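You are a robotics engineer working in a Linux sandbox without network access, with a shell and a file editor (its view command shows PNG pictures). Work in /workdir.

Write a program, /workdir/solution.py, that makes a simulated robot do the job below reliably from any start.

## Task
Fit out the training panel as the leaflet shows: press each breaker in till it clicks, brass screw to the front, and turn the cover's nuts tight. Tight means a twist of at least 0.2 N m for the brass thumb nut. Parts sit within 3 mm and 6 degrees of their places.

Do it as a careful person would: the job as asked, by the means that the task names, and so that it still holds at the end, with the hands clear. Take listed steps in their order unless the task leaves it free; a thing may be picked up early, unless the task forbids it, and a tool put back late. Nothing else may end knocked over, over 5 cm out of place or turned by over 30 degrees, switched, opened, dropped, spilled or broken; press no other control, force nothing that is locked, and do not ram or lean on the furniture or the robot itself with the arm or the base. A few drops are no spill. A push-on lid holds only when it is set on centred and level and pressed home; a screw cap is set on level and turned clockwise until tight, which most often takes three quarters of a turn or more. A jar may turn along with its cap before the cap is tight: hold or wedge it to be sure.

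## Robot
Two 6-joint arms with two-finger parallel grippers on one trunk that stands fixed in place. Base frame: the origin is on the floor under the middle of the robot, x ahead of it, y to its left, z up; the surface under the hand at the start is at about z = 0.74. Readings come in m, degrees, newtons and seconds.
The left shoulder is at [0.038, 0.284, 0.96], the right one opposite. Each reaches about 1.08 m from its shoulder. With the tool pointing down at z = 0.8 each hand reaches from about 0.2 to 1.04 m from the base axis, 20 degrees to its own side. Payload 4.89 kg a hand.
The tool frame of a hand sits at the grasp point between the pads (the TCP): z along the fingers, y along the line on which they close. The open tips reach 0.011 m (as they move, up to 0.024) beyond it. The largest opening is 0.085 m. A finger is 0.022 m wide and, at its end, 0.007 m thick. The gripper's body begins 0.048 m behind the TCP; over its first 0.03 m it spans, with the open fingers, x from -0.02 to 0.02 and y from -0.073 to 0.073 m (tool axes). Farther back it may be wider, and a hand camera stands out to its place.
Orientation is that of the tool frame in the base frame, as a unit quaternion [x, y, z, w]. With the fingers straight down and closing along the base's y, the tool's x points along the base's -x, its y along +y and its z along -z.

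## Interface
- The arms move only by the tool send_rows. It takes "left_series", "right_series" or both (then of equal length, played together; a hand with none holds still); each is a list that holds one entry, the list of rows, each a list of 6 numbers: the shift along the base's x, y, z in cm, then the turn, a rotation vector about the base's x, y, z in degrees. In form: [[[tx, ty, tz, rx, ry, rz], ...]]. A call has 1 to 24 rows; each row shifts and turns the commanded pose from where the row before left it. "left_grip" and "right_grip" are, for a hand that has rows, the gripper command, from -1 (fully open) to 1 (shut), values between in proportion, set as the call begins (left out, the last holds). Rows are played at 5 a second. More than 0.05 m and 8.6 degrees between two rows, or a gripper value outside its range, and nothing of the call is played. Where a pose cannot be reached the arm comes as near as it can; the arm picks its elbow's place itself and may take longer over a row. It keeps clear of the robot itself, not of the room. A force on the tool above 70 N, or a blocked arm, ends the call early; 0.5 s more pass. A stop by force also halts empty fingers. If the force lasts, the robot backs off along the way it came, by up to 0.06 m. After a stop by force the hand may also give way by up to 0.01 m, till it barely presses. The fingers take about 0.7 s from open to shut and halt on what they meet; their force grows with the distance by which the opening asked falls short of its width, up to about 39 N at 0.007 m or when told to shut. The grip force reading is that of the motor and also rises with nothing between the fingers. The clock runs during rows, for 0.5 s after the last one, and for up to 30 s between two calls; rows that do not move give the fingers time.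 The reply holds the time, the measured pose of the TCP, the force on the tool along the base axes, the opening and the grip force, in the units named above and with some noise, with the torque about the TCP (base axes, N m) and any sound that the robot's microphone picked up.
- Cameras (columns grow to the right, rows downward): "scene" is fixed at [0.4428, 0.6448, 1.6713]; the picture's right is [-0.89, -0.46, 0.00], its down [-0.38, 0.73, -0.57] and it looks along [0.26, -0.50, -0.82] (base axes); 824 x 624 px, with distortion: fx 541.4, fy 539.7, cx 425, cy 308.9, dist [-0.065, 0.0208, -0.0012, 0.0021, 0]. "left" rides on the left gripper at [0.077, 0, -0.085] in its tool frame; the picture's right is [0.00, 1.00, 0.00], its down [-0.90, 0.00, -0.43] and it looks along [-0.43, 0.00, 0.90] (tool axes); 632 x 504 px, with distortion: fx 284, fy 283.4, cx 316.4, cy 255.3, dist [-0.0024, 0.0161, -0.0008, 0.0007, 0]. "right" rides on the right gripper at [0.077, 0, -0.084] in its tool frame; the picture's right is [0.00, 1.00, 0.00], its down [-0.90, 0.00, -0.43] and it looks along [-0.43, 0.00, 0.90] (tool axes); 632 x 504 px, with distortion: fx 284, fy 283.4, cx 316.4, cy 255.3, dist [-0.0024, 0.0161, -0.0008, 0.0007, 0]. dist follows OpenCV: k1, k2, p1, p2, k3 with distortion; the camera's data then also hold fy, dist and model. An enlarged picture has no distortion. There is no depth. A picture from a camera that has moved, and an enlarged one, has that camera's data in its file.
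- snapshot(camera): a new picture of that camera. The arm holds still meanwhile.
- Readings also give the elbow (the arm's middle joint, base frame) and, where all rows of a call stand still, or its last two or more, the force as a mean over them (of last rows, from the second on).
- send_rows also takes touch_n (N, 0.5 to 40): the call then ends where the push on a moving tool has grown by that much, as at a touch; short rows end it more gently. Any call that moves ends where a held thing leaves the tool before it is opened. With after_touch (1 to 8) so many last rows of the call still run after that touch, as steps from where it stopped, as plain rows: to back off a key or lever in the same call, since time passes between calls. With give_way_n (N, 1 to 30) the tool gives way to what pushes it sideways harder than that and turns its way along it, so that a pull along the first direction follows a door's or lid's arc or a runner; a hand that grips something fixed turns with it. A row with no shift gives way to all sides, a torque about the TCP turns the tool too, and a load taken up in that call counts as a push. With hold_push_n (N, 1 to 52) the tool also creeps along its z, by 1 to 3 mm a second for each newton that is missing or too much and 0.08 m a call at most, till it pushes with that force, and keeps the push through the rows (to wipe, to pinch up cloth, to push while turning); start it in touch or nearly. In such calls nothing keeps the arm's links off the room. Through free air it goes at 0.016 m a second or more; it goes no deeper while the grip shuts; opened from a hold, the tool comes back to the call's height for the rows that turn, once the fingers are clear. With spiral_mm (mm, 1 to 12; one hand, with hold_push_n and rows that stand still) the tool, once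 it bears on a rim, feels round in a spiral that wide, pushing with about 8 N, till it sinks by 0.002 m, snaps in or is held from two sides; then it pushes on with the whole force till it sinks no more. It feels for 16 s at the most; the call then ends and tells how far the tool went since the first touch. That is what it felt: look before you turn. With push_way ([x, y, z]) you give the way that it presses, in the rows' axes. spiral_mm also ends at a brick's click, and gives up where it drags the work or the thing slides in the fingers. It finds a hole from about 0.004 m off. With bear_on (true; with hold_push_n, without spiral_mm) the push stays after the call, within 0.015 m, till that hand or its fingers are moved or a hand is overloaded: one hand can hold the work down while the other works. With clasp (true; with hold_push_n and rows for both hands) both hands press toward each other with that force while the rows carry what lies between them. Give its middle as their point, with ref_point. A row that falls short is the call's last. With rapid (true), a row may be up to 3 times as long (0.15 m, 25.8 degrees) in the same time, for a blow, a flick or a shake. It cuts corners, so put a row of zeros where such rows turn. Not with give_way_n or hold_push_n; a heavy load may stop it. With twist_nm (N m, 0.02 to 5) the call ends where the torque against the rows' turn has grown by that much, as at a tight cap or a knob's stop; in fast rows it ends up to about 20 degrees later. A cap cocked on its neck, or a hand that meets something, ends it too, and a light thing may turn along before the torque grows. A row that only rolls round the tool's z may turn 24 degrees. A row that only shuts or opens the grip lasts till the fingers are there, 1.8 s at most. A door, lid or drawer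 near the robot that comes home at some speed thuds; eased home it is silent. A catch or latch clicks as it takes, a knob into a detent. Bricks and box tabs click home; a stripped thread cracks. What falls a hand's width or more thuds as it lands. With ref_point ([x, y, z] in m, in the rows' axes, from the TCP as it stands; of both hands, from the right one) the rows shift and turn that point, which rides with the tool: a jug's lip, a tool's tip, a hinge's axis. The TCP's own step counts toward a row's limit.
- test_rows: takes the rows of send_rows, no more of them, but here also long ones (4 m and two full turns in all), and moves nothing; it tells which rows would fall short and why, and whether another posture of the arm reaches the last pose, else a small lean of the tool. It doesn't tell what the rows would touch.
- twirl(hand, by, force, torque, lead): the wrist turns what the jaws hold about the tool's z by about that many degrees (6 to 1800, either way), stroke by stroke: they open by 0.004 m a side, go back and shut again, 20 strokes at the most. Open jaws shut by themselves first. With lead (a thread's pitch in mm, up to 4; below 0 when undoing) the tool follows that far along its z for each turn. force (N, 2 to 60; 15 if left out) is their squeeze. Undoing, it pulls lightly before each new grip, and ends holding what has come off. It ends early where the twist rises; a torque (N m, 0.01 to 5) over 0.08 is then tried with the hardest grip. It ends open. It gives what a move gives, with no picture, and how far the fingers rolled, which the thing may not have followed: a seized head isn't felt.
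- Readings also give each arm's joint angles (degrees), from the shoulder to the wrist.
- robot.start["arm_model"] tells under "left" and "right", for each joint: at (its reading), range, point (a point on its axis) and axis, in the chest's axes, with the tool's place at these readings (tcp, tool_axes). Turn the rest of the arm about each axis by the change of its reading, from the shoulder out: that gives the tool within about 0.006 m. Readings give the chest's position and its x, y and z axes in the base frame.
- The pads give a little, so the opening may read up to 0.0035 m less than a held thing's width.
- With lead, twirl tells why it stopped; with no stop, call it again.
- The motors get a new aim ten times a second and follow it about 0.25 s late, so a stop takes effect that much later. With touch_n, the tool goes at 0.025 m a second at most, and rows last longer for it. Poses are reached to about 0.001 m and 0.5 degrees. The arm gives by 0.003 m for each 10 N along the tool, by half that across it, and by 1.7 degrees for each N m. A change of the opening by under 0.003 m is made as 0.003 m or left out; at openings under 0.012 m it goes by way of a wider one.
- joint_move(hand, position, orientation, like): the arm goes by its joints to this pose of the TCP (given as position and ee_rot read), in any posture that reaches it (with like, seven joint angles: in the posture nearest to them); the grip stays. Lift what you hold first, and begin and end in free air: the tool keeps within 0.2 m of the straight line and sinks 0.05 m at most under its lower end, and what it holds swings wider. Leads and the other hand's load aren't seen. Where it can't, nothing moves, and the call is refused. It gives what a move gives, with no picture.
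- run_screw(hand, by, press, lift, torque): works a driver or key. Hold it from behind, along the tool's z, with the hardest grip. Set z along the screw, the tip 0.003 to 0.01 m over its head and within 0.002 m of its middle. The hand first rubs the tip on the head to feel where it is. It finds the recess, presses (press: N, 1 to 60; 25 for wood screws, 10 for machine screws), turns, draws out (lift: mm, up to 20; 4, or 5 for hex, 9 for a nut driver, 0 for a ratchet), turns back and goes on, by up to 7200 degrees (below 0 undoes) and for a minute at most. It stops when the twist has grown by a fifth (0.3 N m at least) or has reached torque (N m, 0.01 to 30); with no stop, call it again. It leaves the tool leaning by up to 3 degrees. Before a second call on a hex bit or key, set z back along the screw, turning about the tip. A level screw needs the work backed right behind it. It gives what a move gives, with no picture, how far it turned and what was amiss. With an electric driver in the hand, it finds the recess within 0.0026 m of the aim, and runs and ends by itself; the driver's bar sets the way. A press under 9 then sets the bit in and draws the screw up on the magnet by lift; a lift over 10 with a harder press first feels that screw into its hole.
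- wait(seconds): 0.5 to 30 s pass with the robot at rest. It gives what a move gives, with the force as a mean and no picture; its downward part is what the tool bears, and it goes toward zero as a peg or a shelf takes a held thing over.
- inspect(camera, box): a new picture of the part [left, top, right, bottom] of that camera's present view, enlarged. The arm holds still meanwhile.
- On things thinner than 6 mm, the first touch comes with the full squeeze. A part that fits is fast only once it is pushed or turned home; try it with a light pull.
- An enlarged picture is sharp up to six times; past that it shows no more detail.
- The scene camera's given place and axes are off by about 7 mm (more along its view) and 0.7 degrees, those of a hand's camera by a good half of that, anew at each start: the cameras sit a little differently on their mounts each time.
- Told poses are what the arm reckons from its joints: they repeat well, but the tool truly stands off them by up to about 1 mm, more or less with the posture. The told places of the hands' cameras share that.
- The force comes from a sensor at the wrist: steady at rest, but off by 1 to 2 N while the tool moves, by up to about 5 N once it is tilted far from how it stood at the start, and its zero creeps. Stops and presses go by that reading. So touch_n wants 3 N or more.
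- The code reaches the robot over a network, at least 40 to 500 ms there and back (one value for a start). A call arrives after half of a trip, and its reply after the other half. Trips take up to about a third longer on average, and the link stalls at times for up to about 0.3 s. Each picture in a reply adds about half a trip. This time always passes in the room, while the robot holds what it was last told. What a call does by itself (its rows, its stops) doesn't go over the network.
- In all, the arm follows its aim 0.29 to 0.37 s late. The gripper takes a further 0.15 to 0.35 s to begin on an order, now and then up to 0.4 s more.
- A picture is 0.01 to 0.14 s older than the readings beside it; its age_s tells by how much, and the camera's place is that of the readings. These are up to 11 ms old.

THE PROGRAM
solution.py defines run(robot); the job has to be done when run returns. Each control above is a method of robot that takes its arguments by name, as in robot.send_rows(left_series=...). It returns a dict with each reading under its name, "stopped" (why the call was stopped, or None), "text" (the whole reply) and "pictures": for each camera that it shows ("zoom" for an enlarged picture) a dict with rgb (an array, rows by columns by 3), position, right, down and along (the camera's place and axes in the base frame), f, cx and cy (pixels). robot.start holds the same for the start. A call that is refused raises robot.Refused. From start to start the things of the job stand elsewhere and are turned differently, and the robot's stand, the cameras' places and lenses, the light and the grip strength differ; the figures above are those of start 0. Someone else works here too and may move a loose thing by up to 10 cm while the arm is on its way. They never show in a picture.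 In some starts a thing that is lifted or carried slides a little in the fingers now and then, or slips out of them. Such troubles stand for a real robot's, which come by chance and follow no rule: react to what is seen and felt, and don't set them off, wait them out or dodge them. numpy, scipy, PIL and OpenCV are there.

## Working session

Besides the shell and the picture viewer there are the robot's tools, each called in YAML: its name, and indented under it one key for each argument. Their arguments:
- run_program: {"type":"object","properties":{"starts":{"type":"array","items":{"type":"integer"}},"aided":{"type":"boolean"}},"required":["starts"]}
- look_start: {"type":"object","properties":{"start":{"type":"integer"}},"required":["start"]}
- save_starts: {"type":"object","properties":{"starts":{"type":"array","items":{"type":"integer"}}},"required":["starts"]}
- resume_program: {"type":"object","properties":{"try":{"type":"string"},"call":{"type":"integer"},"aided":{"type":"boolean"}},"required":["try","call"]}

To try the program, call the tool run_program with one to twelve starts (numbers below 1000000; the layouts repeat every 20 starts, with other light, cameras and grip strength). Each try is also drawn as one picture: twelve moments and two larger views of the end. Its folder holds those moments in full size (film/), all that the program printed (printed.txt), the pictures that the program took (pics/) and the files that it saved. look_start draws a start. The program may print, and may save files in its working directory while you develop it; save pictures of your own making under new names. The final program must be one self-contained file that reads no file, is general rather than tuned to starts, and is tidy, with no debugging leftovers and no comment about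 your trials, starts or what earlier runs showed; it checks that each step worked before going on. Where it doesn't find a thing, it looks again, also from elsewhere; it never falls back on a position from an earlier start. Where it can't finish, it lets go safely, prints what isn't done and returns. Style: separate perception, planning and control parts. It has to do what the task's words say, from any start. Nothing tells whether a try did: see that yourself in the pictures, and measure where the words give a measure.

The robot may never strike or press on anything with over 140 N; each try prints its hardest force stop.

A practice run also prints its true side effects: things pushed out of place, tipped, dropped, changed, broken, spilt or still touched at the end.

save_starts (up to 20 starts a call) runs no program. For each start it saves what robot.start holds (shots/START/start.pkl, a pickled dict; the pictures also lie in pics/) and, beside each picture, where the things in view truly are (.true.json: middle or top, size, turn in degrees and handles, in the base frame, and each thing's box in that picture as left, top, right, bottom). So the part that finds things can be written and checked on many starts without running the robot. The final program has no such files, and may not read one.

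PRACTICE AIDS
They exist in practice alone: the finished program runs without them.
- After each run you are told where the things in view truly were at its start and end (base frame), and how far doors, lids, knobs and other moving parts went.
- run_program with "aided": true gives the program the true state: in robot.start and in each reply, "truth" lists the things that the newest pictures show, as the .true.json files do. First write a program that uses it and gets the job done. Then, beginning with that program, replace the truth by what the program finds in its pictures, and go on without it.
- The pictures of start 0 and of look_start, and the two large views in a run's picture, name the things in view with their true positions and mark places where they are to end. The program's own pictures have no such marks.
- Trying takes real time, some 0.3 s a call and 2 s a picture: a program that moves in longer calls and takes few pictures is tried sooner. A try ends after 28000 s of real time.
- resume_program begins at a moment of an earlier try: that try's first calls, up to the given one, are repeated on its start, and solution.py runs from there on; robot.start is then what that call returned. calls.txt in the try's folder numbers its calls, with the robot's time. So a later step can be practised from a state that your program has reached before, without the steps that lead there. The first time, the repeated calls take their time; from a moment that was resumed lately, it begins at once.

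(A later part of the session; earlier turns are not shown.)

```bash
cd /workdir; cat src/a_geometry.py src/b_shape.py src/c_models.py
```

```text
"""Fits out the training panel: bars, breakers, cover and thumb nuts, as the leaflet shows.

Geometry and models   the things of the job, the gripper, and how each is held
Perception            finds and measures these models in the hand cameras' pictures
Planning              arm kinematics, clearance, routes, and the choice of grasps
Control               the arms' moves, the checked steps, and the job as a whole
"""
import contextlib
import copy
import itertools
from collections import namedtuple
from functools import cached_property, lru_cache

import cv2
import numpy as np
from scipy.optimize import least_squares
from scipy.spatial.transform import Rotation

MM = 0.001
EX, EY, EZ = np.eye(3)


# =============================================================================
# Geometry
# =============================================================================

def turn(axis, degrees):
    """Rotation matrix about a unit axis."""
    return cv2.Rodrigues(np.asarray(axis, float) * np.radians(degrees))[0]


def turn_vector(matrix):
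    """Rotation vector of a matrix, in radians."""
    return Rotation.from_matrix(matrix).as_rotvec()


def frame(rotation=np.eye(3), place=(0, 0, 0)):
    """A pose as a 4 x 4 matrix; stacks of rotations and places give a stack of poses."""
    pose = np.zeros(np.broadcast_shapes(np.shape(rotation)[:-2], np.shape(place)[:-1]) + (4, 4))
    pose[..., :3, :3], pose[..., :3, 3], pose[..., 3, 3] = rotation, place, 1
    return pose


def frame_from_axes(axes, place):
    return frame(Rotation.from_matrix(np.array(axes, float).T).as_matrix(), place)


def inverse(pose):
    return frame(pose[:3, :3].T, -pose[:3, :3].T @ pose[:3, 3])


def carry(pose, points):
    """Points given in the frame `pose`, expressed in its parent frame."""
    return np.asarray(points) @ pose[:3, :3].T + pose[:3, 3]


def shifted(pose, shift):
    return frame(pose[:3, :3], pose[:3, 3] + shift)


def nudge(step, pivot=np.zeros(3)):
    """The motion of a shift (step[:3]) and a turn about a pivot (step[3:], radians)."""
    rotation = Rotation.from_rotvec(step[..., 3:]).as_matrix()
    return frame(rotation, pivot - (rotation @ pivot[..., None])[..., 0] + step[..., :3])


def gap(a, b):
    """Distance (m) and angle (degrees) between two poses."""
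    angle = np.degrees(np.linalg.norm(turn_vector(a[:3, :3] @ b[:3, :3].T)))
    return np.linalg.norm(a[:3, 3] - b[:3, 3]), angle


def yaw_of(pose):
    return np.degrees(np.arctan2(pose[1, 0], pose[0, 0]))


def tilt_of(pose):
    return np.degrees(np.arccos(np.clip(pose[2, 2], -1, 1)))


def unit(vectors):
    return vectors / np.linalg.norm(vectors, axis=-1, keepdims=True)


def spread(shifts_mm, turns_degrees):
    """How far a pose may be off, along and about three axes."""
    return np.r_[np.ones(3) * shifts_mm * MM, np.radians(np.ones(3) * turns_degrees)]


def pointing_down(yaw, lean=0.0):
    """Tool orientation. At yaw 0 the camera is on the robot's side; a lean lowers it."""
    return turn(EZ, yaw) @ turn(EY, 180 - lean)


def directions(count):
    """Unit vectors spread evenly over the sphere."""
    k = np.arange(count) + 0.5
    z, angle = 1 - 2 * k / count, np.pi * (1 + 5 ** 0.5) * k
    return np.c_[np.sqrt(1 - z * z) * np.cos(angle), np.sqrt(1 - z * z) * np.sin(angle), z]


class Solid(namedtuple("Solid", "middle half colour round")):
    """A box, or the upright cylinder inside it. A flat one is a mark on a face."""

    def moved(self, shift):
        return self._replace(middle=self.middle + shift)

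    def edge_rows(self, spacing):
        """Rows of: a point on an edge, a half step along it, and two directions across it."""
        middle, half = self.middle, self.half
        if self.round:
            count = max(8, int(2 * np.pi * half[0] / spacing))
            for k, z in itertools.product(range(count), {-half[2], half[2]}):
                out = turn(EZ, 360 * k / count) @ EX
                yield middle + half[0] * out + z * EZ, np.cross(EZ, out) * 0.1 * half[0], out, EZ
            return
        for order in ((0, 1, 2), (1, 2, 0), (2, 0, 1)):
            (along, u, v), (length, du, dv) = np.eye(3)[list(order)], half[list(order)]
            count = int(round(2 * length / spacing))
            for k, a, b in itertools.product(range(count), {-du, du}, {-dv, dv}):
                point = middle + along * length * ((2 * k + 1) / count - 1) + a * u + b * v
                yield point, along * 0.7 * length / count, u, v

    def face_rows(self, spacing, rng):
        """Rows of: a random point just outside a face, and the face's normal."""
        areas = np.roll(self.half, 1) * np.roll(self.half, 2)
        count = int(8 * areas.sum() / spacing ** 2) + 8
        normals = np.eye(3)[rng.choice(3, count, p=areas / areas.sum())] * rng.choice(SIDES, (count, 1))
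        points = np.where(normals, normals, rng.uniform(-0.8, 0.8, (count, 3)))
        if self.round:
            points[:, :2] = unit(points[:, :2]) * np.abs(points[:, :2]).max(1, keepdims=True)
            normals = np.where(normals[:, 2:], normals, points * (1, 1, 0))
        return np.stack([self.middle + points * (self.half + 0.05 * MM), normals], 1)


def span(middle, half):
    return middle - half, middle + half


def box(x, y, z, colour, round_=False):
    """A solid from its ranges in mm."""
    low, high = np.array([x, y, z], float).T * MM
    return Solid((low + high) / 2, np.abs(high - low) / 2, colour, round_)


def cylinder(x, y, radius, z, colour):
    return box(span(x, radius), span(y, radius), z, colour, True)


# `detail` is a colour or an edge's direction; `seen` tells, per line of sight, how much each point counts.
Samples = namedtuple("Samples", "points detail seen")


class Shape:
    """A rigid thing made of solids, with sample points on its edges and faces."""

    SIGHT_LINES = directions(240)
    SAMPLE_COUNT = 110

    def __init__(self, solids, spacing=4 * MM):
        self.solids = solids
        self.spacing = spacing
        bodies = [solid for solid in solids if solid.half[2] > 0]
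        self.middles, self.halves, self.colours, self.rounds = map(np.array, zip(*bodies))
        self.low = (self.middles - self.halves).min(0)
        self.high = (self.middles + self.halves).max(0)
        self.middle = (self.low + self.high) / 2
        self.radius = np.linalg.norm(self.high - self.low) / 2
        self.corners = np.array(list(itertools.product(*zip(self.low, self.high))))

    def distances(self, points):
        """Signed distance from each point to each solid."""
        offset = np.abs(points[:, None] - self.middles)
        over = offset - self.halves
        radial = np.hypot(offset[..., 0], offset[..., 1]) - self.halves[:, 0]
        over[:, self.rounds, 0] = radial[:, self.rounds]
        over[:, self.rounds, 1] = -1.0
        return np.linalg.norm(np.maximum(over, 0), axis=2) + np.minimum(over.max(2), 0)

    def hides(self, points, eye, margin=-0.2 * MM):
        """Which points have a solid between them and the eye (both in this shape's frame)."""
        start = points[:, None] - self.middles
        way = (eye - points)[:, None]
        way = np.where(np.abs(way) < 1e-9, 1e-9, way)
        halves = self.halves + margin
        first, second = (-halves - start) / way, (halves - start) / way
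        enter, leave = np.minimum(first, second).max(2), np.maximum(first, second).min(2)
        a = (way[..., :2] ** 2).sum(2)
        b = (start[..., :2] * way[..., :2]).sum(2)
        square = b * b - a * ((start[..., :2] ** 2).sum(2) - halves[:, 0] ** 2)
        root = np.sqrt(np.maximum(square, 0))
        enter = np.where(self.rounds, np.maximum(enter, (-b - root) / a), enter)
        leave = np.where(self.rounds, np.minimum(leave, (-b + root) / a), leave)
        return (np.minimum(leave, 1) > np.maximum(enter, 0) + 1e-9).any(1)

    def _colour_at(self, points):
        distance = self.distances(points)
        return np.where(distance.min(1) < 0, self.colours[distance.argmin(1)], "")

    @cached_property
    def edge_rows(self):
        """Points on all edges that show, each with a half step along its edge."""
        rows = []
        for solid in (solid for solid in self.solids if solid.colour != "text"):
            found = np.array(list(solid.edge_rows(self.spacing))).reshape(-1, 4, 3)
            if solid.half[2] > 0:
                point, _, u, v = found.transpose(1, 0, 2)
                around = np.array([self._colour_at(point + 0.1 * MM * (a * u + b * v))
                                   for a, b in itertools.product((1, -1), repeat=2)])
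                filled = (around != "").sum(0)
                flush = (filled == 2) & ((around == solid.colour).sum(0) == 2)
                found = found[(filled < 4) & ~flush]
            rows.append(found[:, :2])
        return np.concatenate(rows)

    def edges(self, eye):
        """The edge points that the eye sees, outlines of cylinders included."""
        rows = [self.edge_rows]
        for middle, half in zip(self.middles[self.rounds], self.halves[self.rounds]):
            to_eye = (eye - middle) * (1, 1, 0)
            cosine = half[0] / max(np.linalg.norm(to_eye), 1e-6)
            count = int(round(2 * half[2] / self.spacing))
            if cosine < 0.5 and count:
                heights = half[2] * ((2 * np.arange(count) + 1) / count - 1)
                steps = np.tile(EZ * 0.7 * half[2] / count, (count, 1))
                for sign in (1, -1):
                    out = turn(EZ, sign * np.degrees(np.arccos(cosine))) @ unit(to_eye)
                    rows.append(np.stack([middle + half[0] * out + np.outer(heights, EZ), steps], 1))
        rows = np.concatenate(rows)
        rows = rows[~self.hides(rows[:, 0], eye)]
        return rows[:, 0], rows[:, 1]

    def _samples(self, points, detail, groups, normals=None):
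        """A few of the points, small groups well represented, and how much each shows from where."""
        _, group, sizes = np.unique(groups, return_inverse=True, return_counts=True)
        chance = sizes[group] ** -0.5 * (1 if normals is None else 1 + 2 * (normals[:, 2] > 0.5))
        kept = np.random.default_rng(0).choice(len(points), min(self.SAMPLE_COUNT, len(points)),
                                               replace=False, p=chance / chance.sum())
        seen = np.array([~self.hides(points[kept], self.middle + line, -0.01 * MM) for line in self.SIGHT_LINES])
        if normals is not None:
            seen = seen * np.maximum(self.SIGHT_LINES @ normals[kept].T, 0)
        return Samples(points[kept].astype(np.float32), detail[kept], seen.astype(np.float32))

    @cached_property
    def edge_samples(self):
        """Points on the edges, and on the lines that run along thick cylinders."""
        mantles = [(middle + half[0] * turn(EZ, angle) @ EX, EZ) for angle in range(0, 360, 15)
                   for middle, half in zip(self.middles[self.rounds], self.halves[self.rounds]) if half[0] > 8 * MM]
        points, steps = np.array([*self.edge_rows, *mantles]).transpose(1, 0, 2)
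        return self._samples(points, unit(steps).astype(np.float32), np.abs(steps).argmax(1))

    @cached_property
    def face_samples(self):
        rng = np.random.default_rng(0)
        rows, colours = np.zeros((0, 2, 3)), np.zeros(0, int)
        for solid in self.solids:
            marked = (np.abs(rows[:, 0] - solid.middle) < solid.half + 0.1 * MM).all(1) & (solid.half[2] == 0)
            new = solid.face_rows(self.spacing / 2, rng)
            new = new[(self.distances(new[:, 0]).min(1) > 0) & (solid.colour in COLOURS)]
            new = new if solid.half[2] else new[new[:, 1, 2] > 0]
            rows = np.r_[rows[~marked], new]
            colours = np.r_[colours[~marked], [COLOURS.index(solid.colour) for _ in new]].astype(int)
        return self._samples(rows[:, 0], colours, colours, rows[:, 1])


# =============================================================================
# Models (sizes in mm; a thing's origin is the middle of its underside)
# =============================================================================

COLOURS = ("red", "blue", "yellow", "green", "brass", "copper", "black", "grey", "white")
SIDES = (1, -1)
TABLE_HEIGHT = 0.74
SLOT_PITCH = 28
SLOTS = (-3, -2, -1, 1, 2, 3, 4, 5)
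UPRIGHT = np.eye(3)
ON_SIDE = [turn(EY, 90), turn(EY, -90)]
ON_END = [turn(EX, 90), turn(EX, -90)]
UPSIDE_DOWN = turn(EX, 180)
LEAFLET_LEAN = turn(EX, 60.3)

# The pads close along `axis` on `width`. They come along `way` till their tips are at `point`;
# coming from the side instead, they go `sink` past it.
Grip = namedtuple("Grip", "axis width point sink way", defaults=(0, -EZ))

# `key` is the colour near the middle, `rests` the ways it can lie, `yaws` the range of turns to try.
# It is fitted with the first of its grips, and `how` names the way it goes home.
# In the pose `twin` it looks almost the same.
Part = namedtuple("Part", "name shape key rests yaws grips how twin", defaults=((), None, None))


def panel_solids():
    solids = [box(span(0, 166), span(0, 80), (0, 8), "grey"),
              box(span(0, 157), span(0, 38.6), (8, 9.5), "black")]
    for side in SIDES:
        solids += [box(span(0, 166), span(78.5 * side, 1.5), (8, 13.5), "grey"),
                   box(span(164.5 * side, 1.5), span(0, 80), (8, 13.5), "grey"),
                   box(span(0, 157), span(40.3 * side, 1.7), (8, 21), "black"),
                   cylinder(0, 62 * side, 7, (8, 55), "metal"),
                   cylinder(0, 62 * side, 3, (55, 71), "metal")]
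        solids += [cylinder(156 * end, 70 * side, 4, (8, 55), "grey") for end in SIDES]
    solids += [box(span(SLOT_PITCH * (k + 0.5), 1.1), span(0, 38.6), (9.5, 20), "black")
               for k in range(-6, 6) if k != -5]
    solids += [cylinder(x, y, 3, (8, 18), "metal") for x, y in ((-132, 62), (-32, 62), (40, -62), (124, -62))]
    solids += [box(span(SLOT_PITCH * k, 5), span(17, 13), (9.5, 9.5), "copper") for k in (-5, -4, *SLOTS)]
    return solids + [box((-145, -19.5), span(-60, 7), (8, 8), "yellow")]


def leaflet_solids():
    solids = [box(span(0, 210), (0, 297), (-2, 0), "grey"),
              box((74, 194.5), (16.5, 73.5), (0, 0), "plate")]
    solids += [cylinder(134.2, y, 4.5, (0, 0), "brass") for y in (22.4, 67.6)]
    solids += [box(span(134.2 + 10.25 * k, 4.2), span(44.6, 7.6), (0, 0), "printed") for k in SLOTS]
    solids += [box(span(x, 0.6), (7.5, 267), (0, 0), "line") for x in (-201, -67.2, 67.2, 201)]
    return solids + [box(span(0, 201), span(y, 0.6), (0, 0), "line") for y in (7.5, 93.7, 180.7, 267)]


def breaker(name, colour, half, toggle_half, toggle_colour, screws):
    solids = [box(span(0, half), span(0, 38), (0, 22), "black"),
              box(span(0, half), span(0, 38), (22, 45), colour),
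              box(span(0, half - 0.7), span(0, 21), (45, 61), colour),
              box(span(0, toggle_half), (4.5, 12), (61, 68), toggle_colour),
              box(span(0, half - 3), (-17, -2), (61, 61), "text")]
    solids += [cylinder(x, -30, 4.65, (45, 45), "brass") for x in screws]
    grips = [Grip(EY, 42, 48 * EZ), Grip(EY, 76, 20 * EZ), Grip(EX, 2 * half, 28 * EZ)]
    rests = [UPRIGHT] + ON_SIDE + ON_END
    return Part(name, Shape(solids, 3 * MM), colour, rests, (0, 360), grips, "press", frame(turn(EZ, 180)))


def bar(name, colour, strip_colour, half):
    solids = [box(span(0, half), span(0, 8), (0, 10), colour),
              box(span(0, half - 15), span(0, 8), (10, 15), colour),
              box(span(0, half - 17), span(0, 5), (15, 25), strip_colour)]
    solids += [cylinder((half - 7) * end, 0, 3.4, (10, 10), "black") for end in SIDES]
    solids += [cylinder((half - 22.7) * k / 3, 0, 3, (25, 25), "metal") for k in range(-3, 4)]
    grips = [Grip(EY, 10, 16.5 * EZ), Grip(EX, 2 * (half - 16), 16 * EZ, 1.5)]
    grips += [Grip(EZ, 25.5, np.array([x, 3 * side, 12.5]), 0, side * EY) for x in (0, -22, 22) for side in SIDES]
    return Part(name, Shape(solids, 3 * MM), colour, [UPRIGHT] + ON_END, (0, 180), grips, "lay")


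def cover():
    solids = [box(span(0, 164), span(50.25 * side, 27.75), (0, 3), "grey") for side in SIDES]
    solids += [box(x, span(0, 22.5), (0, 3), "grey") for x in ((-164, -154.5), span(0, 13.5), (154.5, 164))]
    solids += [box(span(0, 7.5), span(0, 17), (3, 33), "black")]
    solids += [cylinder(0, 62 * side, 3.5, (3, 3), "hole") for side in SIDES]
    return Part("cover", Shape(solids, 6 * MM), "black", [UPRIGHT], (0, 180), [Grip(EY, 34, 12 * EZ)], "lay")


def nut():
    solids = [cylinder(0, 0, 8.7, (0, 8), "brass"), cylinder(0, 0, 12.8, (8, 21), "brass")]
    solids += [cylinder(0, 0, 3.1, (z, z), "hole") for z in (0, 21)]
    rests = [UPRIGHT, UPSIDE_DOWN] + [turn(EZ, yaw) @ ON_SIDE[0] for yaw in range(0, 360, 20)]
    grips = [Grip(EY, 26, 8.5 * EZ), Grip(EY, 26, 3 * EZ)]
    return Part("thumb nut", Shape(solids, 2 * MM), "brass", rests, (0, 1), grips, "screw",
                frame(UPSIDE_DOWN, 29 * MM * EZ))


PANEL = Part("panel", Shape(panel_solids(), 6 * MM), "black", [UPRIGHT], (0, 360))
LEAFLET = Part("leaflet", Shape(leaflet_solids(), 8 * MM), "grey", [LEAFLET_LEAN], (-150, -30))
LEAFLET_STAND = Part("stand", Shape([box(span(0, 215), (-10, 300), (-80, 10), "grey")], 20 * MM), None, [], ())
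MAIN = breaker("main breaker", "black", 26.5, 20, "white", (-13, 13))
BREAKERS = [breaker(f"{colour} breaker", colour, 12.5, 6, "black", (0,)) for colour in COLOURS[:3]]
NEUTRAL_BAR = bar("neutral bar", "white", "grey", 57)
GROUND_BAR = bar("ground bar", "green", "metal", 49)
COVER = cover()
NUT = nut()
PARTS = [COVER, *BREAKERS, MAIN, GROUND_BAR, NUT, NEUTRAL_BAR]      # the easiest to tell apart first


def fingertip(opening):
    """How far the finger tips reach beyond the TCP at this opening (both in mm)."""
    return np.sqrt(57.5 ** 2 - (opening / 2 - 5.7) ** 2) - 33.3


@lru_cache(maxsize=None)
def hand(opening):
    """Fingers, gripper body and wrist in the tool frame, for an opening in mm."""
    half, tip = opening / 2, fingertip(opening)
    solids = [box(span(0, 20), span(0, max(half + 31, 60)), (-78, -48), "black"),
              cylinder(0, 0, 43, (-180, -78), "black")]
    for side in SIDES:
        for x, y, z in ((11, 7.5, (tip - 38, tip)), (8, 13, (tip - 38, tip - 7)),
                        (14, 22, (tip - 46, tip - 36)), (20, 31, (-48, tip - 42))):
            solids.append(box(span(0, x), (side * half, side * (half + y)), z, "black"))
    return Part("hand", Shape(solids), None, [], ())


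CAMERA_HOUSING = Part("camera", Shape([box((40, 105), span(0, 25), (-120, -68), "black")], 8 * MM), None, [], ())


class Thing:
    """A model and where it is."""

    def __init__(self, part, pose):
        self.part, self.shape, self.pose = part, part.shape, pose
        self.checks = 0         # how often it was made out from several sides

    @property
    def middle(self):
        return carry(self.pose, self.shape.middle)

    @property
    def bottom(self):
        return carry(self.pose, self.shape.edge_rows[:, 0])[:, 2].min()

    def encloses(self, points, margin):
        local = carry(inverse(self.pose), points)
        return ((local > self.shape.low - margin) & (local < self.shape.high + margin)).all(-1)

    def distance_to(self, points, enough):
        """Least distance to the points, negative inside, and at most `enough`."""
        near = points[self.encloses(points, enough)]
        return self.shape.distances(carry(inverse(self.pose), near)).min(initial=enough) if len(near) else enough

    def clearance(self, others, enough):
        """Least distance to the other things, negative where they overlap, and at most `enough`."""
        for other in others:
            if np.linalg.norm(self.middle - other.middle) < self.shape.radius + other.shape.radius + enough:
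                for a, b in ((self, other), (other, self)):
                    enough = min(enough, a.distance_to(carry(b.pose, b.shape.edge_rows[:, 0]), max(enough, 0)))
        return enough


# A place on the panel (m, in its frame) and the part that belongs there.
Seat = namedtuple("Seat", "part place")


def job_steps(order):
    """The leaflet's steps, each a list of seats that may be filled in any order."""
    def seat(part, *place):
        return Seat(part, tuple(MM * np.array(place)))

    breakers = [seat(part, SLOT_PITCH * k, 0, 9.5) for part, k in zip(order, SLOTS)]
    return [[seat(NEUTRAL_BAR, -82, 62, 8), seat(GROUND_BAR, 82, -62, 8)], [seat(MAIN, -126, 0, 9.5)],
            breakers[:3], breakers[3:], [seat(COVER, 0, 0, 55.2)], [seat(NUT, 0, 62 * side, 58.2) for side in SIDES]]


def fitted_panel(seats):
    """The panel with these seats filled."""
    solids = [solid.moved(seat.place) for seat in seats for solid in seat.part.shape.solids]
    return PANEL._replace(shape=Shape(PANEL.shape.solids + solids, PANEL.shape.spacing))
```

```bash
cd /workdir; mkdir -p w/src_v5; cp src/* w/src_v5/; sed -n 1,300p src/d_perception.py
```

```text
# =============================================================================
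# Perception
# =============================================================================

NEARBY = 0.12           # m round a place within which a fallen or moved part is sought
QUARTER_TURNS = Rotation.create_group("O").as_matrix()


def ramp(value, start, end):
    return np.clip((value - start) / (end - start), 0, 1)


def kept(method):
    """A property that is remembered for the pictures used last."""
    return property(lru_cache(maxsize=11)(method))


class Camera:
    """What is learnt about a hand camera: the table's colour in it, and its mounting error."""

    def __init__(self):
        self.table_colour = None
        self.lever = None
        self.mount = np.eye(4)

    def told_pose(self, picture, tool):
        """The picture's pose, its place tied to the tool's so that the arm's own errors cancel."""
        pose = frame_from_axes([picture[axis] for axis in ("right", "down", "along")], picture["position"])
        if self.lever is None:
            self.lever = carry(inverse(pose), tool[:3, 3])
        return shifted(pose, tool[:3, 3] - carry(pose, self.lever))

    def balance(self, views):
        pixels = np.concatenate([view.rgb[::4, ::4].reshape(-1, 3) for view in views]).astype(np.float32)
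        plain = (np.ptp(pixels, axis=1) < 0.35 * pixels.max(1)) & (pixels.mean(1) > 0.6 * np.median(pixels))
        self.table_colour = np.median(pixels[plain], axis=0)


class View:
    """A picture without distortion, its camera's place, and the things that rode with the hand."""

    def __init__(self, picture, camera, tool, blockers):
        self.rgb = picture["rgb"]
        self.told = camera.told_pose(picture, tool)
        self.focal, self.centre = picture["f"], np.array([picture["cx"], picture["cy"]])
        self.size = np.array(self.rgb.shape[1::-1])
        self.camera, self.blockers = camera, list(blockers)
        self.explained = np.zeros(2, np.float32)

    @property
    def pose(self):
        return self.told @ self.camera.mount

    @property
    def eye(self):
        return self.pose[:3, 3]

    def project(self, points, pose=None):
        local = carry(inverse(self.pose if pose is None else pose), points)
        return local[..., :2] / np.maximum(local[..., 2:], MM) * self.focal + self.centre

    def pixel_size(self, points):
        return carry(inverse(self.pose), points)[..., 2] / self.focal

    def on_plane(self, pixels, height):
        rays = np.c_[(pixels - self.centre) / self.focal, np.ones(len(pixels))] @ self.pose[:3, :3].T
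        return self.eye + rays * ((height - self.eye[2]) / np.minimum(rays[:, 2:], -0.05))

    def shows(self, points, others=(), border=4):
        """Which points lie in the picture with nothing known in front of them."""
        pixels = self.project(points)
        shown = ((pixels > border) & (pixels < self.size - 1 - border)).all(-1)
        for thing in (*self.blockers, *others):
            back = inverse(thing.pose)
            shown[shown] = ~thing.shape.hides(carry(back, points[shown]), carry(back, self.eye), 0.5 * MM)
        return shown

    def without(self, things):
        """This view without the edges that these things account for."""
        view = copy.copy(self)
        view.explained = np.zeros((*self.rgb.shape[:2], 2), np.float32)
        for thing in things:
            others = [other for other in things if other is not thing]
            pose = fit(thing.shape, thing.pose, [self], spread(1, 0.2), others).pose
            points, steps = thing.shape.edges(carry(inverse(pose), self.eye))
            shown = self.shows(carry(pose, points), others)
            starts, ends = (self.project(carry(pose, (points + 1.5 * end * steps)[shown])) for end in SIDES)
            for start, end, (x, y) in zip(starts, ends, unit(ends - starts + 1e-9).tolist()):
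                cv2.line(view.explained, *np.int32(np.round([start, end])).tolist(), (y * y - x * x, -2 * x * y), 4)
        return view

    @kept
    def shade(self):
        """Logarithm of the picture, so that an edge counts alike in light and shadow."""
        return np.log(cv2.GaussianBlur(self.rgb.astype(np.float32), (0, 0), 0.8) + 20)

    @kept
    def colours(self):
        """For each of COLOURS, how well each pixel matches it, from 0 to 255."""
        rgb = cv2.GaussianBlur(self.rgb.astype(np.float32), (0, 0), 1.0)
        hue, saturation, value = cv2.split(cv2.cvtColor(rgb / self.camera.table_colour, cv2.COLOR_RGB2HSV))

        def tinted(middle, half, least):
            off = np.abs((hue - middle + 180) % 360 - 180)
            return ramp(off, half + 8, half) * ramp(saturation, least - 0.12, least) * ramp(value, 0.1, 0.2)

        glare = ramp(value, 1.5, 1.9) + ramp(rgb.max(2), 235, 250)
        pale = ramp(saturation, 0.36, 0.24)
        around = cv2.resize(cv2.medianBlur(self.rgb[::6, ::6].min(2), 25), tuple(self.size)) + 1.0
        maps = dict(red=tinted(0, 10, 0.42), blue=tinted(221, 16, 0.38), green=tinted(118, 36, 0.3),
                    yellow=tinted(46, 7, 0.58), brass=tinted(42, 10, 0.58) + glare,
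                    copper=tinted(22, 8, 0.52) + glare,
                    black=ramp(value, 0.9, 0.6) * ramp(saturation * value, 0.3, 0.18),
                    grey=pale * ramp(value, 0.4, 0.6), white=pale * ramp(rgb.min(2) / around, 1.0, 1.2))
        return np.array([np.uint8(255 * np.minimum(maps[colour], 1)) for colour in COLOURS])

    @kept
    def edges(self):
        """Along thin edges: their strength times the cosine and sine of twice the gradient's angle."""
        dx, dy = (cv2.Sobel(self.shade, -1, *order, scale=1 / 8) for order in ((1, 0), (0, 1)))
        thin = cv2.Canny((dx * 1000).astype(np.int16), (dy * 1000).astype(np.int16), 15, 25, L2gradient=True)
        field = np.dstack([(dx * dx - dy * dy).mean(2), (2 * dx * dy).mean(2)])
        new = (field * self.explained).sum(2) <= 0.7 * np.linalg.norm(field, axis=2)
        return field * (((thin > 0) & new) / ((dx * dx + dy * dy).mean(2) + 0.025 ** 2))[..., None]

    @lru_cache(maxsize=40)
    def edge_field(self, level):
        """The edges in hundredths, spread by a width that doubles every second level."""
        sigma = 2 ** (level / 2)
        return np.int16(cv2.GaussianBlur(self.edges, (0, 0), sigma) * (220 * sigma))


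def likeness(shape, poses, views, slack, others=None):
    """For many poses at once: how well the colours agree, and the edges within `slack` metres.

    A white face looks white only where the light falls on it from above.
    With `others` given the poses lie close together, and what hides the first counts for all.
    """
    sums = np.zeros((2, 3, len(poses)))
    middle = carry(poses[0], shape.middle)
    light = np.argmax(poses[:, 2, :3] @ Shape.SIGHT_LINES.T, axis=1)
    for view in views:
        local = (inverse(view.pose) @ poses).astype(np.float32)
        rotation, place = local[:, :3, :3], local[:, :3, 3:]
        to_eye = -(place * rotation).sum(1) - shape.middle
        line = np.argmax(to_eye @ Shape.SIGHT_LINES.T, axis=1)
        for kind, samples in enumerate((shape.face_samples, shape.edge_samples)):
            x, y, z = (rotation @ samples.points.T + place).transpose(1, 0, 2)
            x, y = x / np.maximum(z, MM), y / np.maximum(z, MM)
            u, v = ((a * view.focal + np.float32(c + 0.5)).astype(int) for a, c in zip((x, y), view.centre))
            shown = (u >= 0) & (v >= 0) & (u < view.size[0]) & (v < view.size[1])
            if others is not None:
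                shown &= view.shows(carry(poses[0], samples.points), others)
            pixel = np.where(shown, v * view.size[0] + u, 0)
            weight = samples.seen[line]
            if kind == 0:
                weight = weight * np.where(samples.detail == COLOURS.index("white"), 3 * samples.seen[light], 1)
                match = view.colours.reshape(len(COLOURS), -1)[samples.detail, pixel] / np.float32(255)
            else:
                tx, ty, tz = (rotation @ samples.detail.T).transpose(1, 0, 2)
                tx, ty = tx - x * tz, ty - y * tz
                blur = slack * view.focal / np.linalg.norm(middle - view.eye)
                field = view.edge_field(max(0, round(2 * np.log2(blur)))).reshape(-1, 2).take(pixel, axis=0)
                match = field[..., 0] * (ty * ty - tx * tx) - field[..., 1] * 2 * tx * ty
                match = np.clip(match / (100 * (tx * tx + ty * ty) + 1), -0.3, 1)
            sums[kind] += (match * weight * shown).sum(1), (weight * shown).sum(1), weight.sum(1) / len(views)
    least = 0.6 if others is None else 0.1
    return sums[:, 0] / np.maximum(sums[:, 1], least * sums[:, 2] + 0.1)


def merit(colour, edges):
    return (0.2 + 0.8 * colour) * edges


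def search(shape, pose, views, doubt, others=(), axes=UPRIGHT):
    """The best pose within about `doubt` (along `axes`), by trying many and narrowing down."""
    rng = np.random.default_rng(0)
    best = pose[None]
    reach = max(doubt[:3].max(), 0.6 * shape.radius * doubt[3:].max())
    for scale, count in ((1, 1200), (0.4, 500), (0.15, 400)):
        steps = (rng.normal(size=(count, 2, 3)) * doubt.reshape(2, 3) * scale @ axes.T).reshape(-1, 6)
        parents = best[np.arange(count) % len(best)]
        poses = np.concatenate([best, nudge(steps, middles_of(shape, parents)) @ parents])
        score = merit(*likeness(shape, poses, views, max(0.5 * reach * scale, 0.6 * MM), others))
        best = poses[np.argsort(-score)[:6]]
    return best[0]


def match_edges(view, points, steps, reach):
    """Across each projected edge, the likeliest edge in the picture within `reach` metres."""
    pixels = view.project(points)
    along = view.project(points + steps) - pixels
    normals = unit(along[:, ::-1] * (-1, 1) + 1e-9)
    radius = max(reach / np.median(view.pixel_size(points)), 1.5)
    offsets = np.arange(-np.ceil(radius) - 1.5, np.ceil(radius) + 1.6, 0.5)
    grid = (pixels[:, None, None] + offsets[:, None, None] * normals[:, None, None]
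            + np.linspace(-1, 1, 5)[:, None] * along[:, None, None]).astype(np.float32)
    profile = cv2.remap(view.shade, grid.reshape(len(points), -1, 2), None, cv2.INTER_LINEAR,
                        borderMode=cv2.BORDER_REPLICATE)
    profile = np.exp(profile).reshape(len(points), len(offsets), 5, 3).mean(2)
    slope = np.linalg.norm(profile[:, 2:] - profile[:, :-2], axis=2)
    before, here, after = slope[:, :-2], slope[:, 1:-1], slope[:, 2:]
    contrast = here / profile[:, 2:-2].mean(2)
    strength = np.where((here > before) & (here >= after), contrast ** 2 / (contrast ** 2 + 0.04 ** 2), 0)
    rows, k = np.arange(len(points)), np.argmax(strength * np.exp(-(offsets[2:-2] / radius) ** 2), axis=1)
    a, b, c = before[rows, k], here[rows, k], after[rows, k]
    offset = offsets[2:-2][k] + np.clip(0.25 * (a - c) / np.minimum(a - 2 * b + c, -1e-9), -0.25, 0.25)
    return pixels + offset[:, None] * normals, normals, strength[rows, k]


# From 0 to 1: how well model and pictures agree (`merit`), their edges alone (`support`), and how much shows (`share`).
Sighting = namedtuple("Sighting", "pose merit support share")


def fit(shape, pose, views, doubt, others=(), axes=UPRIGHT, expected=None):
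    """Draws the model's edges onto those of the pictures, staying near the expected pose."""
    expected = pose if expected is None else expected
    stiffness = np.kron(np.eye(2), axes.T) / doubt[:, None]
    visible, share = [], 0.0
    for view in views:
        points, steps = shape.edges(carry(inverse(pose), view.eye))
        shown = view.shows(carry(pose, points), others)
        if shown.sum() > 5:
            visible.append((view, points[shown], steps[shown]))
            share = max(share, shown.mean())
    if not visible:
        return Sighting(pose, 0.0, 0.0, 0.0)
    for reach in np.array([3, 2, 1.5, 1, 1, 0.8, 0.8]) * MM:
        pivot = carry(pose, shape.middle)
        rows = []
        for view, points, steps in visible:
            points = carry(pose, points)
            found, normals, strength = match_edges(view, points, steps @ pose[:3, :3].T, reach)
            pixels, size = view.project(points), view.pixel_size(points)
            across = np.c_[normals, -((pixels - view.centre) * normals).sum(1) / view.focal]
            across = across @ view.pose[:3, :3].T
            miss = ((found - pixels) * normals).sum(1) * size
            rows.append(np.c_[across, np.cross(points - pivot, across), miss, strength, size])
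        rows = np.concatenate(rows)
        jacobian, (miss, strength, size) = rows[:, :6], rows[:, 6:].T
        home = np.r_[carry(expected, shape.middle) - pivot, turn_vector(expected[:3, :3] @ pose[:3, :3].T)]
        noise, step = np.maximum(reach / 3, 0.5 * size), np.zeros(6)
        for _ in range(4):
            weight = strength / (noise ** 2 + (miss - jacobian @ step) ** 2) * min(1, 60 / len(miss))
            step = np.linalg.solve((jacobian.T * weight) @ jacobian + stiffness.T @ stiffness,
                                   (jacobian.T * weight) @ miss + stiffness.T @ stiffness @ home)
        pose = nudge(step, pivot) @ pose
    axis = np.concatenate([np.abs(steps).argmax(1) for _, _, steps in visible])
    agreeing = strength * (np.abs(miss) < np.maximum(0.6 * MM, size))
    support = np.average(agreeing, weights=np.bincount(axis)[axis] ** -0.5)
    colour = likeness(shape, pose[None], views, MM, others)[0, 0]
    return Sighting(pose, merit(colour, support), support, share)


def locate(shape, pose, views, doubt, others=(), axes=UPRIGHT, margin=0.02):
    """Measures a thing that is known to within `doubt`; a pose farther off has to be better by `margin`."""
    near = fit(shape, pose, views, doubt, others, axes)
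    far = fit(shape, search(shape, pose, views, doubt, others, axes), views, doubt, others, axes, pose)
    return far if far.merit > near.merit + margin else near


class Table:
    """The table top: its height, its outline, and where it was seen to be bare."""

    CELL, CORNER, CELLS = 5 * MM, np.array([0.15, -0.8]), (320, 220)

    def __init__(self, views, height):
        self.height = height
        cells = np.indices(self.CELLS[::-1]).transpose(1, 2, 0)
        points = np.dstack([self.CORNER + cells * self.CELL, np.full(cells.shape[:2], height)])
        votes = np.zeros(cells.shape[:2])
        for view in views:
            bright = view.rgb.mean(2) > 0.68 * view.camera.table_colour.mean()
            plain = cv2.blur(np.linalg.norm(view.edges, axis=2), (9, 9)) < 0.06
            bare = (view.colours[COLOURS.index("grey")] > 204) & bright & plain
            votes += cv2.remap(2 * np.float32(bare) - 1, np.float32(view.project(points)), None, cv2.INTER_NEAREST)
        bare = cv2.morphologyEx(np.uint8(votes > 0), cv2.MORPH_OPEN, np.ones((5, 5)))
        _, labels, stats, _ = cv2.connectedComponentsWithStats(bare)
        areas = stats[:, cv2.CC_STAT_AREA] * (np.arange(len(stats)) > 0)
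        bare = np.uint8(areas[labels] > 0.1 * areas.max())
        self.top = cv2.fillConvexPoly(np.zeros_like(bare), cv2.convexHull(cv2.findNonZero(bare)), 1)
        self.room = cv2.distanceTransform(np.pad(bare, 1), cv2.DIST_L2, 3)[1:-1, 1:-1] * self.CELL

    def _cells(self, points):
        cells = np.round((points[..., :2] - self.CORNER) / self.CELL).astype(int)
        return tuple(np.clip(cells, 0, np.array(self.top.shape) - 1).T)

    def carries(self, points):
        return self.top[self._cells(points)] > 0

    def room_at(self, points):
        """Radius of the bare patch round each point."""
        return self.room[self._cells(points)]


def coarse_steps(shape):
    """Spacing in metres and degrees of the poses that are tried when a thing may be anywhere."""
    step = 2.5 * MM + 0.04 * shape.radius
    return step, np.degrees(1.7 * step / shape.radius)
```

```bash
cd /workdir; sed -n 301,600p src/d_perception.py
```

```text
# Where to look for a thing: resting at about `level`, its middle at points that `allows` accepts.
Region = namedtuple("Region", "level allows")


def candidates(part, view, region, others):
    """The likeliest poses of a part in one picture, with their merits."""
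    shape, found = part.shape, []
    step, angle = coarse_steps(shape)
    pixel = (view.eye[2] - region.level) / view.focal
    stride = max(1, round(step / pixel))
    key = cv2.blur(view.colours[COLOURS.index(part.key)], (2 * stride + 1,) * 2)
    busy = cv2.blur(np.linalg.norm(view.edges, axis=2), (int(0.08 / pixel),) * 2)
    pixels = np.argwhere(((key > 76) & (busy > 0.012))[::stride, ::stride])[:, ::-1] * stride
    for rest in part.rests:
        seeds = view.on_plane(pixels, region.level + np.ptp(shape.corners @ rest[2]) / 2)
        seeds = seeds[region.allows(seeds)]
        rotations = np.array([turn(EZ, yaw) @ rest for yaw in np.arange(*part.yaws, angle)])
        for batch in np.array_split(seeds, 1 + len(seeds) * len(rotations) // 2000):
            batch = batch[view.shows(batch, others)]
            if len(batch):
                poses = frame(rotations, batch[:, None] - rotations @ shape.middle).reshape(-1, 4, 4)
                score = merit(*likeness(shape, poses, [view], 0.6 * step))
                best = np.argsort(-score)[:60]
                found += zip(score[best], poses[best])
    return found


def middles_of(shape, poses):
    return poses[:, :3, :3] @ shape.middle + poses[:, :3, 3]


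def distinct(shape, poses, scores, count, share):
    """The best poses, without any that lies within this share of the shape's size of a better one."""
    poses, best = poses[np.argsort(-scores)[:100 * count]], []
    while len(poses) and len(best) < count:
        best.append(poses[0].copy())
        middles = middles_of(shape, poses)
        apart = np.linalg.norm(middles - middles[0], axis=1) > share * shape.radius
        turned = (poses[:, :3, :3] * poses[0, :3, :3]).sum((1, 2)) < 1 + 2 * np.cos(1.7 * share)
        poses = poses[apart | turned]
    return best


def best_views(views, point, count=3):
    """The views that show a point nearest to their middle."""
    off = [np.abs(view.project(point) / view.size - 0.5).max() for view in views]
    return [views[k] for k in np.argsort(off)[:count] if off[k] < 0.55]


def screw_lead(thing, views, others):
    """How much more a breaker's front shoulder varies in colour than its back one (a logarithm); 0 if hidden."""
    patch = MM * np.array(list(itertools.product(np.arange(-7, 7.1), np.arange(-5, 5.1), [1])))
    spots = np.concatenate([solid.middle + patch for solid in thing.shape.solids if solid.colour == "brass"])
    leads = []
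    for view in views:
        shoulders = [carry(thing.pose, spots * (1, end, 1)) for end in SIDES]
        shoulders = [points[view.shows(points, [thing, *others])] for points in shoulders]
        if min(map(len, shoulders)) > 0.6 * len(spots):
            pixels = (np.round(view.project(points)).astype(int).T for points in shoulders)
            front, back = (view.shade[v, u].std(0).max() + 0.01 for u, v in pixels)
            leads.append(np.log(front / back))
    return np.mean(leads) if leads else 0.0


def levelled(thing):
    """The nearest pose in which a thing rests flat."""
    up = max((rest[2] for rest in thing.part.rests), key=lambda up: up @ thing.pose[2, :3])
    axis = np.cross(thing.pose[:3, :3] @ up, EZ)
    angle = np.arcsin(min(np.linalg.norm(axis), 1))
    return nudge(np.r_[0, 0, 0, axis / np.sinc(angle / np.pi)], thing.middle) @ thing.pose


def right_way_round(part, found, views, doubt, others):
    """A sighting or its twin. From above, an upturned nut shows all the edges of an upright one, and more."""
    twin = fit(part.shape, found.pose @ part.twin, views, doubt, others)
    if part is NUT:
        return twin if twin.support - found.support > 0.13 * twin.pose[2, 2] else found
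    return twin if twin.merit - found.merit > 0.3 * screw_lead(Thing(part, found.pose), views, others) else found


def measure_loose(thing, views, doubt, others):
    """Measures a loose thing: which way round it is, and whether it lies flat."""
    part, shape = thing.part, thing.shape
    found = locate(shape, thing.pose, views, doubt, others)
    if part.twin is not None:
        found = right_way_round(part, found, views, doubt, others)
    level = levelled(Thing(part, found.pose))
    flat = fit(shape, level, views, doubt * (1, 1, 1, 0.01, 0.01, 1), others)
    lean = gap(level, found.pose)[1]
    slight = lean < min(np.degrees(2.5 * MM / shape.radius), 4)
    return flat if slight or (lean < 12 and flat.merit > found.merit - 0.04) else found


def measure_held(thing, tool, view, others):
    """Measures a thing between the pads, where it may have slid or turned."""
    shape, axes, doubt = thing.shape, tool[:3, :3], spread([2.5, 0.7, 2.5], [0.7, 3, 0.7])

    def refined(pose):
        return fit(shape, pose, [view], doubt, others, axes)

    def worth(sighting):
        return sighting.support + 0.15 * sighting.share - 0.001 * gap(sighting.pose, thing.pose)[1]

    expected = refined(thing.pose)
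    if expected.support > 0.88:
        return expected
    starts = [nudge(np.r_[shift * MM * axes[:, 0], np.radians(angle) * axes[:, 1]], carry(tool, 0.012 * EZ))
              @ thing.pose for shift, angle in itertools.product((-5, 0, 5), range(-21, 22, 7))]
    slid = [refined(search(shape, start, [view], doubt * (1, 1, 1.6, 1, 1, 1), others, axes)) for start in starts]
    slid = refined(max(slid, key=worth).pose)
    return slid if worth(slid) > worth(expected) + 0.05 else expected


def worth_of(thing, views, others):
    """How well the pictures bear a thing out. Each is fitted by itself, as their cameras' places are not exact."""
    seen = [fit(thing.shape, thing.pose, [view], spread(1.5, 0.3), others) for view in views]
    shares = np.array([sighting.share for sighting in seen])
    merits = [sighting.merit for sighting in seen]
    return merits @ shares / (shares.sum() + 1e-6) * min(1, shares.max(initial=0) / 0.65)


def detect(part, count, views, region, others, doubted=()):
    """Up to `count` things of one kind that lie apart from the other things, each with its worth.

    Places where a close look has found nothing (`doubted`) are worth less.
    """
    shape, others, found, measured = part.shape, list(others), [], []
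    step, angle = coarse_steps(shape)
    doubt = spread([0.6 * step / MM, 0.6 * step / MM, 4], np.array([0.3, 0.3, 0.5]) * angle)
    ranked = [pair for view in views for pair in candidates(part, view, region, others)]
    scores, poses = (np.array([pair[k] for pair in ranked]) for k in (0, 1))
    waiting = [Thing(part, pose) for pose in distinct(shape, poses, scores, 80, 0.3)]

    def best_with(batch):
        for thing in batch:
            waiting.remove(thing)
            near = best_views(views, thing.middle)
            thing.pose = fit(shape, search(shape, thing.pose, near, doubt, others), near, doubt, others).pose
            doubts = sum(other.part is part and other.encloses(thing.middle, 0) for other in doubted)
            measured.append((thing, worth_of(thing, near, others) - 0.15 * doubts))
        measured[:] = [pair for pair in measured if pair[0].clearance(others, 0) > -4 * MM]
        return max(measured, key=lambda pair: pair[1], default=(None, 0))

    for _ in range(count):
        thing, worth = best_with(waiting[:max(2, 8 - len(measured) // 2)])
        while waiting and worth < 0.55:
            thing, worth = best_with(waiting[:4])
        if thing is None:
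            break
        thing, worth = best_with([rival for rival in waiting if thing.encloses(rival.middle, 0)][:6])
        thing.pose = measure_loose(thing, best_views(views, thing.middle), doubt / 2, others).pose
        found.append((thing, worth))
        others.append(thing)
        waiting[:] = [other for other in waiting if not thing.encloses(other.middle, 8 * MM)]
        measured[:] = [pair for pair in measured if not thing.encloses(pair[0].middle, 8 * MM)]
    return found


def likely_middles(part, place, views, others, rng):
    """Random points over a place on the table, most of them where the pictures show edges and the part's colour."""
    points = place + rng.uniform((-NEARBY, -NEARBY, 0), (NEARBY, NEARBY, 0.11), (60000, 3))
    for other in others:
        batches = np.array_split(carry(inverse(other.pose), points), 30)
        points = points[np.concatenate([other.shape.distances(batch).min(1) for batch in batches]) > -4 * MM]
    chance = np.ones(len(points))
    for view in views:
        window = (int(part.shape.radius / view.pixel_size(place)) | 1,) * 2
        busy = cv2.blur((view.edges ** 2).sum(2), window)
        tinted = cv2.blur(view.colours[COLOURS.index(part.key)], window) / 255 + 0.05
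        u, v = np.clip(view.project(points), 0, view.size - 1).astype(int).T
        chance *= (np.abs(busy * tinted)[v, u] + 1e-5) ** (2 / len(views))
    return points[rng.choice(len(points), 150000, p=chance / chance.sum())]


def evidence(shape, poses, views, slack):
    """The merits of poses, less for those that show little detail from above, as these fit almost anything."""
    detail = shape.edge_samples.seen.mean(1)[np.argmax(poses[:, 2, :3] @ Shape.SIGHT_LINES.T, axis=1)]
    batches = np.array_split(poses, 1 + len(poses) // 2000)
    return np.concatenate([merit(*likeness(shape, batch, views, slack)) for batch in batches]) * np.sqrt(detail)


def likely_poses(part, place, views, others):
    """The best poses of a part that may lie anyhow near a place on the table, bred from many random ones."""
    shape, rng = part.shape, np.random.default_rng(0)

    def above_table(rotations, middles):
        lowest = (rotations[:, 2] @ (shape.edge_samples.points - shape.middle).T).min(1) + middles[:, 2]
        return frame(rotations, middles - rotations @ shape.middle + np.outer(np.maximum(place[2] - lowest, 0), EZ))

    middles = likely_middles(part, place, views, others, rng)
    rotations = Rotation.from_quat(rng.normal(size=(len(middles), 4))).as_matrix()
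    resting = np.array([turn(EZ, yaw) @ rest for rest in part.rests for yaw in range(0, 360, 3)])
    rotations[::4] = rng.choice(resting, len(rotations[::4]))
    poses = above_table(rotations, middles)
    for count, share in zip((200, 100, 60, 40, 20), 0.12 * 0.7 ** np.arange(5)):
        best = distinct(shape, poses, evidence(shape, poses, views, share * shape.radius), count, 2 * share + 0.1)
        parents = np.repeat(best, 200, axis=0)
        shifts, turns = rng.normal(size=(2, len(parents), 3)) * share
        rotations = Rotation.from_rotvec(1.3 * turns).as_matrix() @ parents[:, :3, :3]
        rotations[::3] = rotations[::3] @ rng.choice(QUARTER_TURNS, len(rotations[::3]))
        poses = np.r_[best, above_table(rotations, middles_of(shape, parents) + 0.8 * shape.radius * shifts)]
    return best


def could_rest(thing, height, others):
    """Whether a thing lies on the table, on a board or on another thing, and not within any."""
    clearance, above = thing.clearance(others, 0.01), thing.bottom - height
    return clearance > -5.5 * MM and above > -4 * MM and (above < 0.022 or clearance < 4 * MM)


def find_anyhow(part, place, views, others):
    """A part that lies in any pose near a place on the table, and its worth."""
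    shape, rated = part.shape, []
    bare = [view.without(others) for view in views]
    for pose in likely_poses(part, place, bare, others):
        thing = Thing(part, fit(shape, search(shape, pose, bare, spread(2, 3), others), views, spread(3, 3), others).pose)
        if could_rest(thing, place[2], others):
            rated.append((worth_of(thing, views, others) * evidence(shape, thing.pose[None], bare, 1.2 * MM)[0], thing))
    if not rated:
        return None, 0
    _, thing = max(rated, key=lambda pair: pair[0])
    thing.pose = measure_loose(thing, views, spread(1.5, 1.5), others).pose
    return thing, worth_of(thing, views, others)


def find_panel(part, views, region):
    """The panel and its worth. Each camera is asked by itself, as the two disagree until they are calibrated."""
    found = [(Thing(part, levelled(thing)), worth) for camera in {view.camera: None for view in views}
             for thing, worth in detect(part, 1, [view for view in views if view.camera is camera], region, [])]
    return max(found, key=lambda pair: pair[1], default=(None, 0))


def calibrate(panel, views):
    """Finds the cameras' mounting errors from views of the panel; gives the panel's pose, or None if they disagree.

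    Each arm sees the panel a little shifted, by the error in its own reckoning.
    """
    cameras = list({view.camera: None for view in views})
    points = panel.shape.edge_rows[::12, 0]

    def unpack(x):
        own = x[4:].reshape(-1, 9)
        return (nudge(np.r_[x[:3] * 0.01, 0, 0, x[3] * 0.03], panel.middle) @ panel.pose,
                dict(zip(cameras, nudge(own[:, :6] * spread(5, 0.5)))), dict(zip(cameras, own[:, 6:] * MM)))

    def misfit(x, targets):
        pose, mounts, shifts = unpack(x)
        rows = [view.project(carry(pose, shown) + shifts[view.camera], view.told @ mounts[view.camera]) - pixels
                for view, shown, pixels in targets]
        return np.concatenate([row.ravel() for row in rows] + [3 * x])

    pose = panel.pose
    for doubt in (spread(6, 1.2), spread(1.5, 0.4)):
        targets = []
        for view in views:
            sighting = locate(panel.shape, pose, [view], doubt)
            if sighting.merit > 0.45:
                shown = points[view.shows(carry(sighting.pose, points))]
                targets.append((view, shown, view.project(carry(sighting.pose, shown))))
        solution = least_squares(misfit, np.zeros(4 + 9 * len(cameras)), loss="soft_l1", args=(targets,))
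        if len(targets) < 0.7 * len(views) or np.median(np.abs(solution.fun)) > 1.0:
            return None
        pose, mounts, _ = unpack(solution.x)
        for camera in cameras:
            camera.mount = mounts[camera]
    return pose


def read_order(view, leaflet):
    """The breaker for each slot, as the leaflet's view from above shows; None if it is unclear."""
    patch = np.array(list(itertools.product((-1.5, 0, 1.5), (39.5, 41, 42.5), (0,))))
    points = carry(leaflet.pose, MM * np.array([patch + (134.2 + 10.25 * k, 0, 0) for k in SLOTS]))
    if not view.shows(points.reshape(-1, 3)).all():
        return None
    u, v = np.round(view.project(points)).astype(int).transpose(2, 0, 1)
    match = np.array([view.colours[COLOURS.index(part.key), v, u].mean(1) / 255 for part in BREAKERS]).T
    ranked = np.sort(match, axis=1)
    return [BREAKERS[k] for k in match.argmax(1)] if (ranked[:, -1] - ranked[:, -2] > 0.3).all() else None
```

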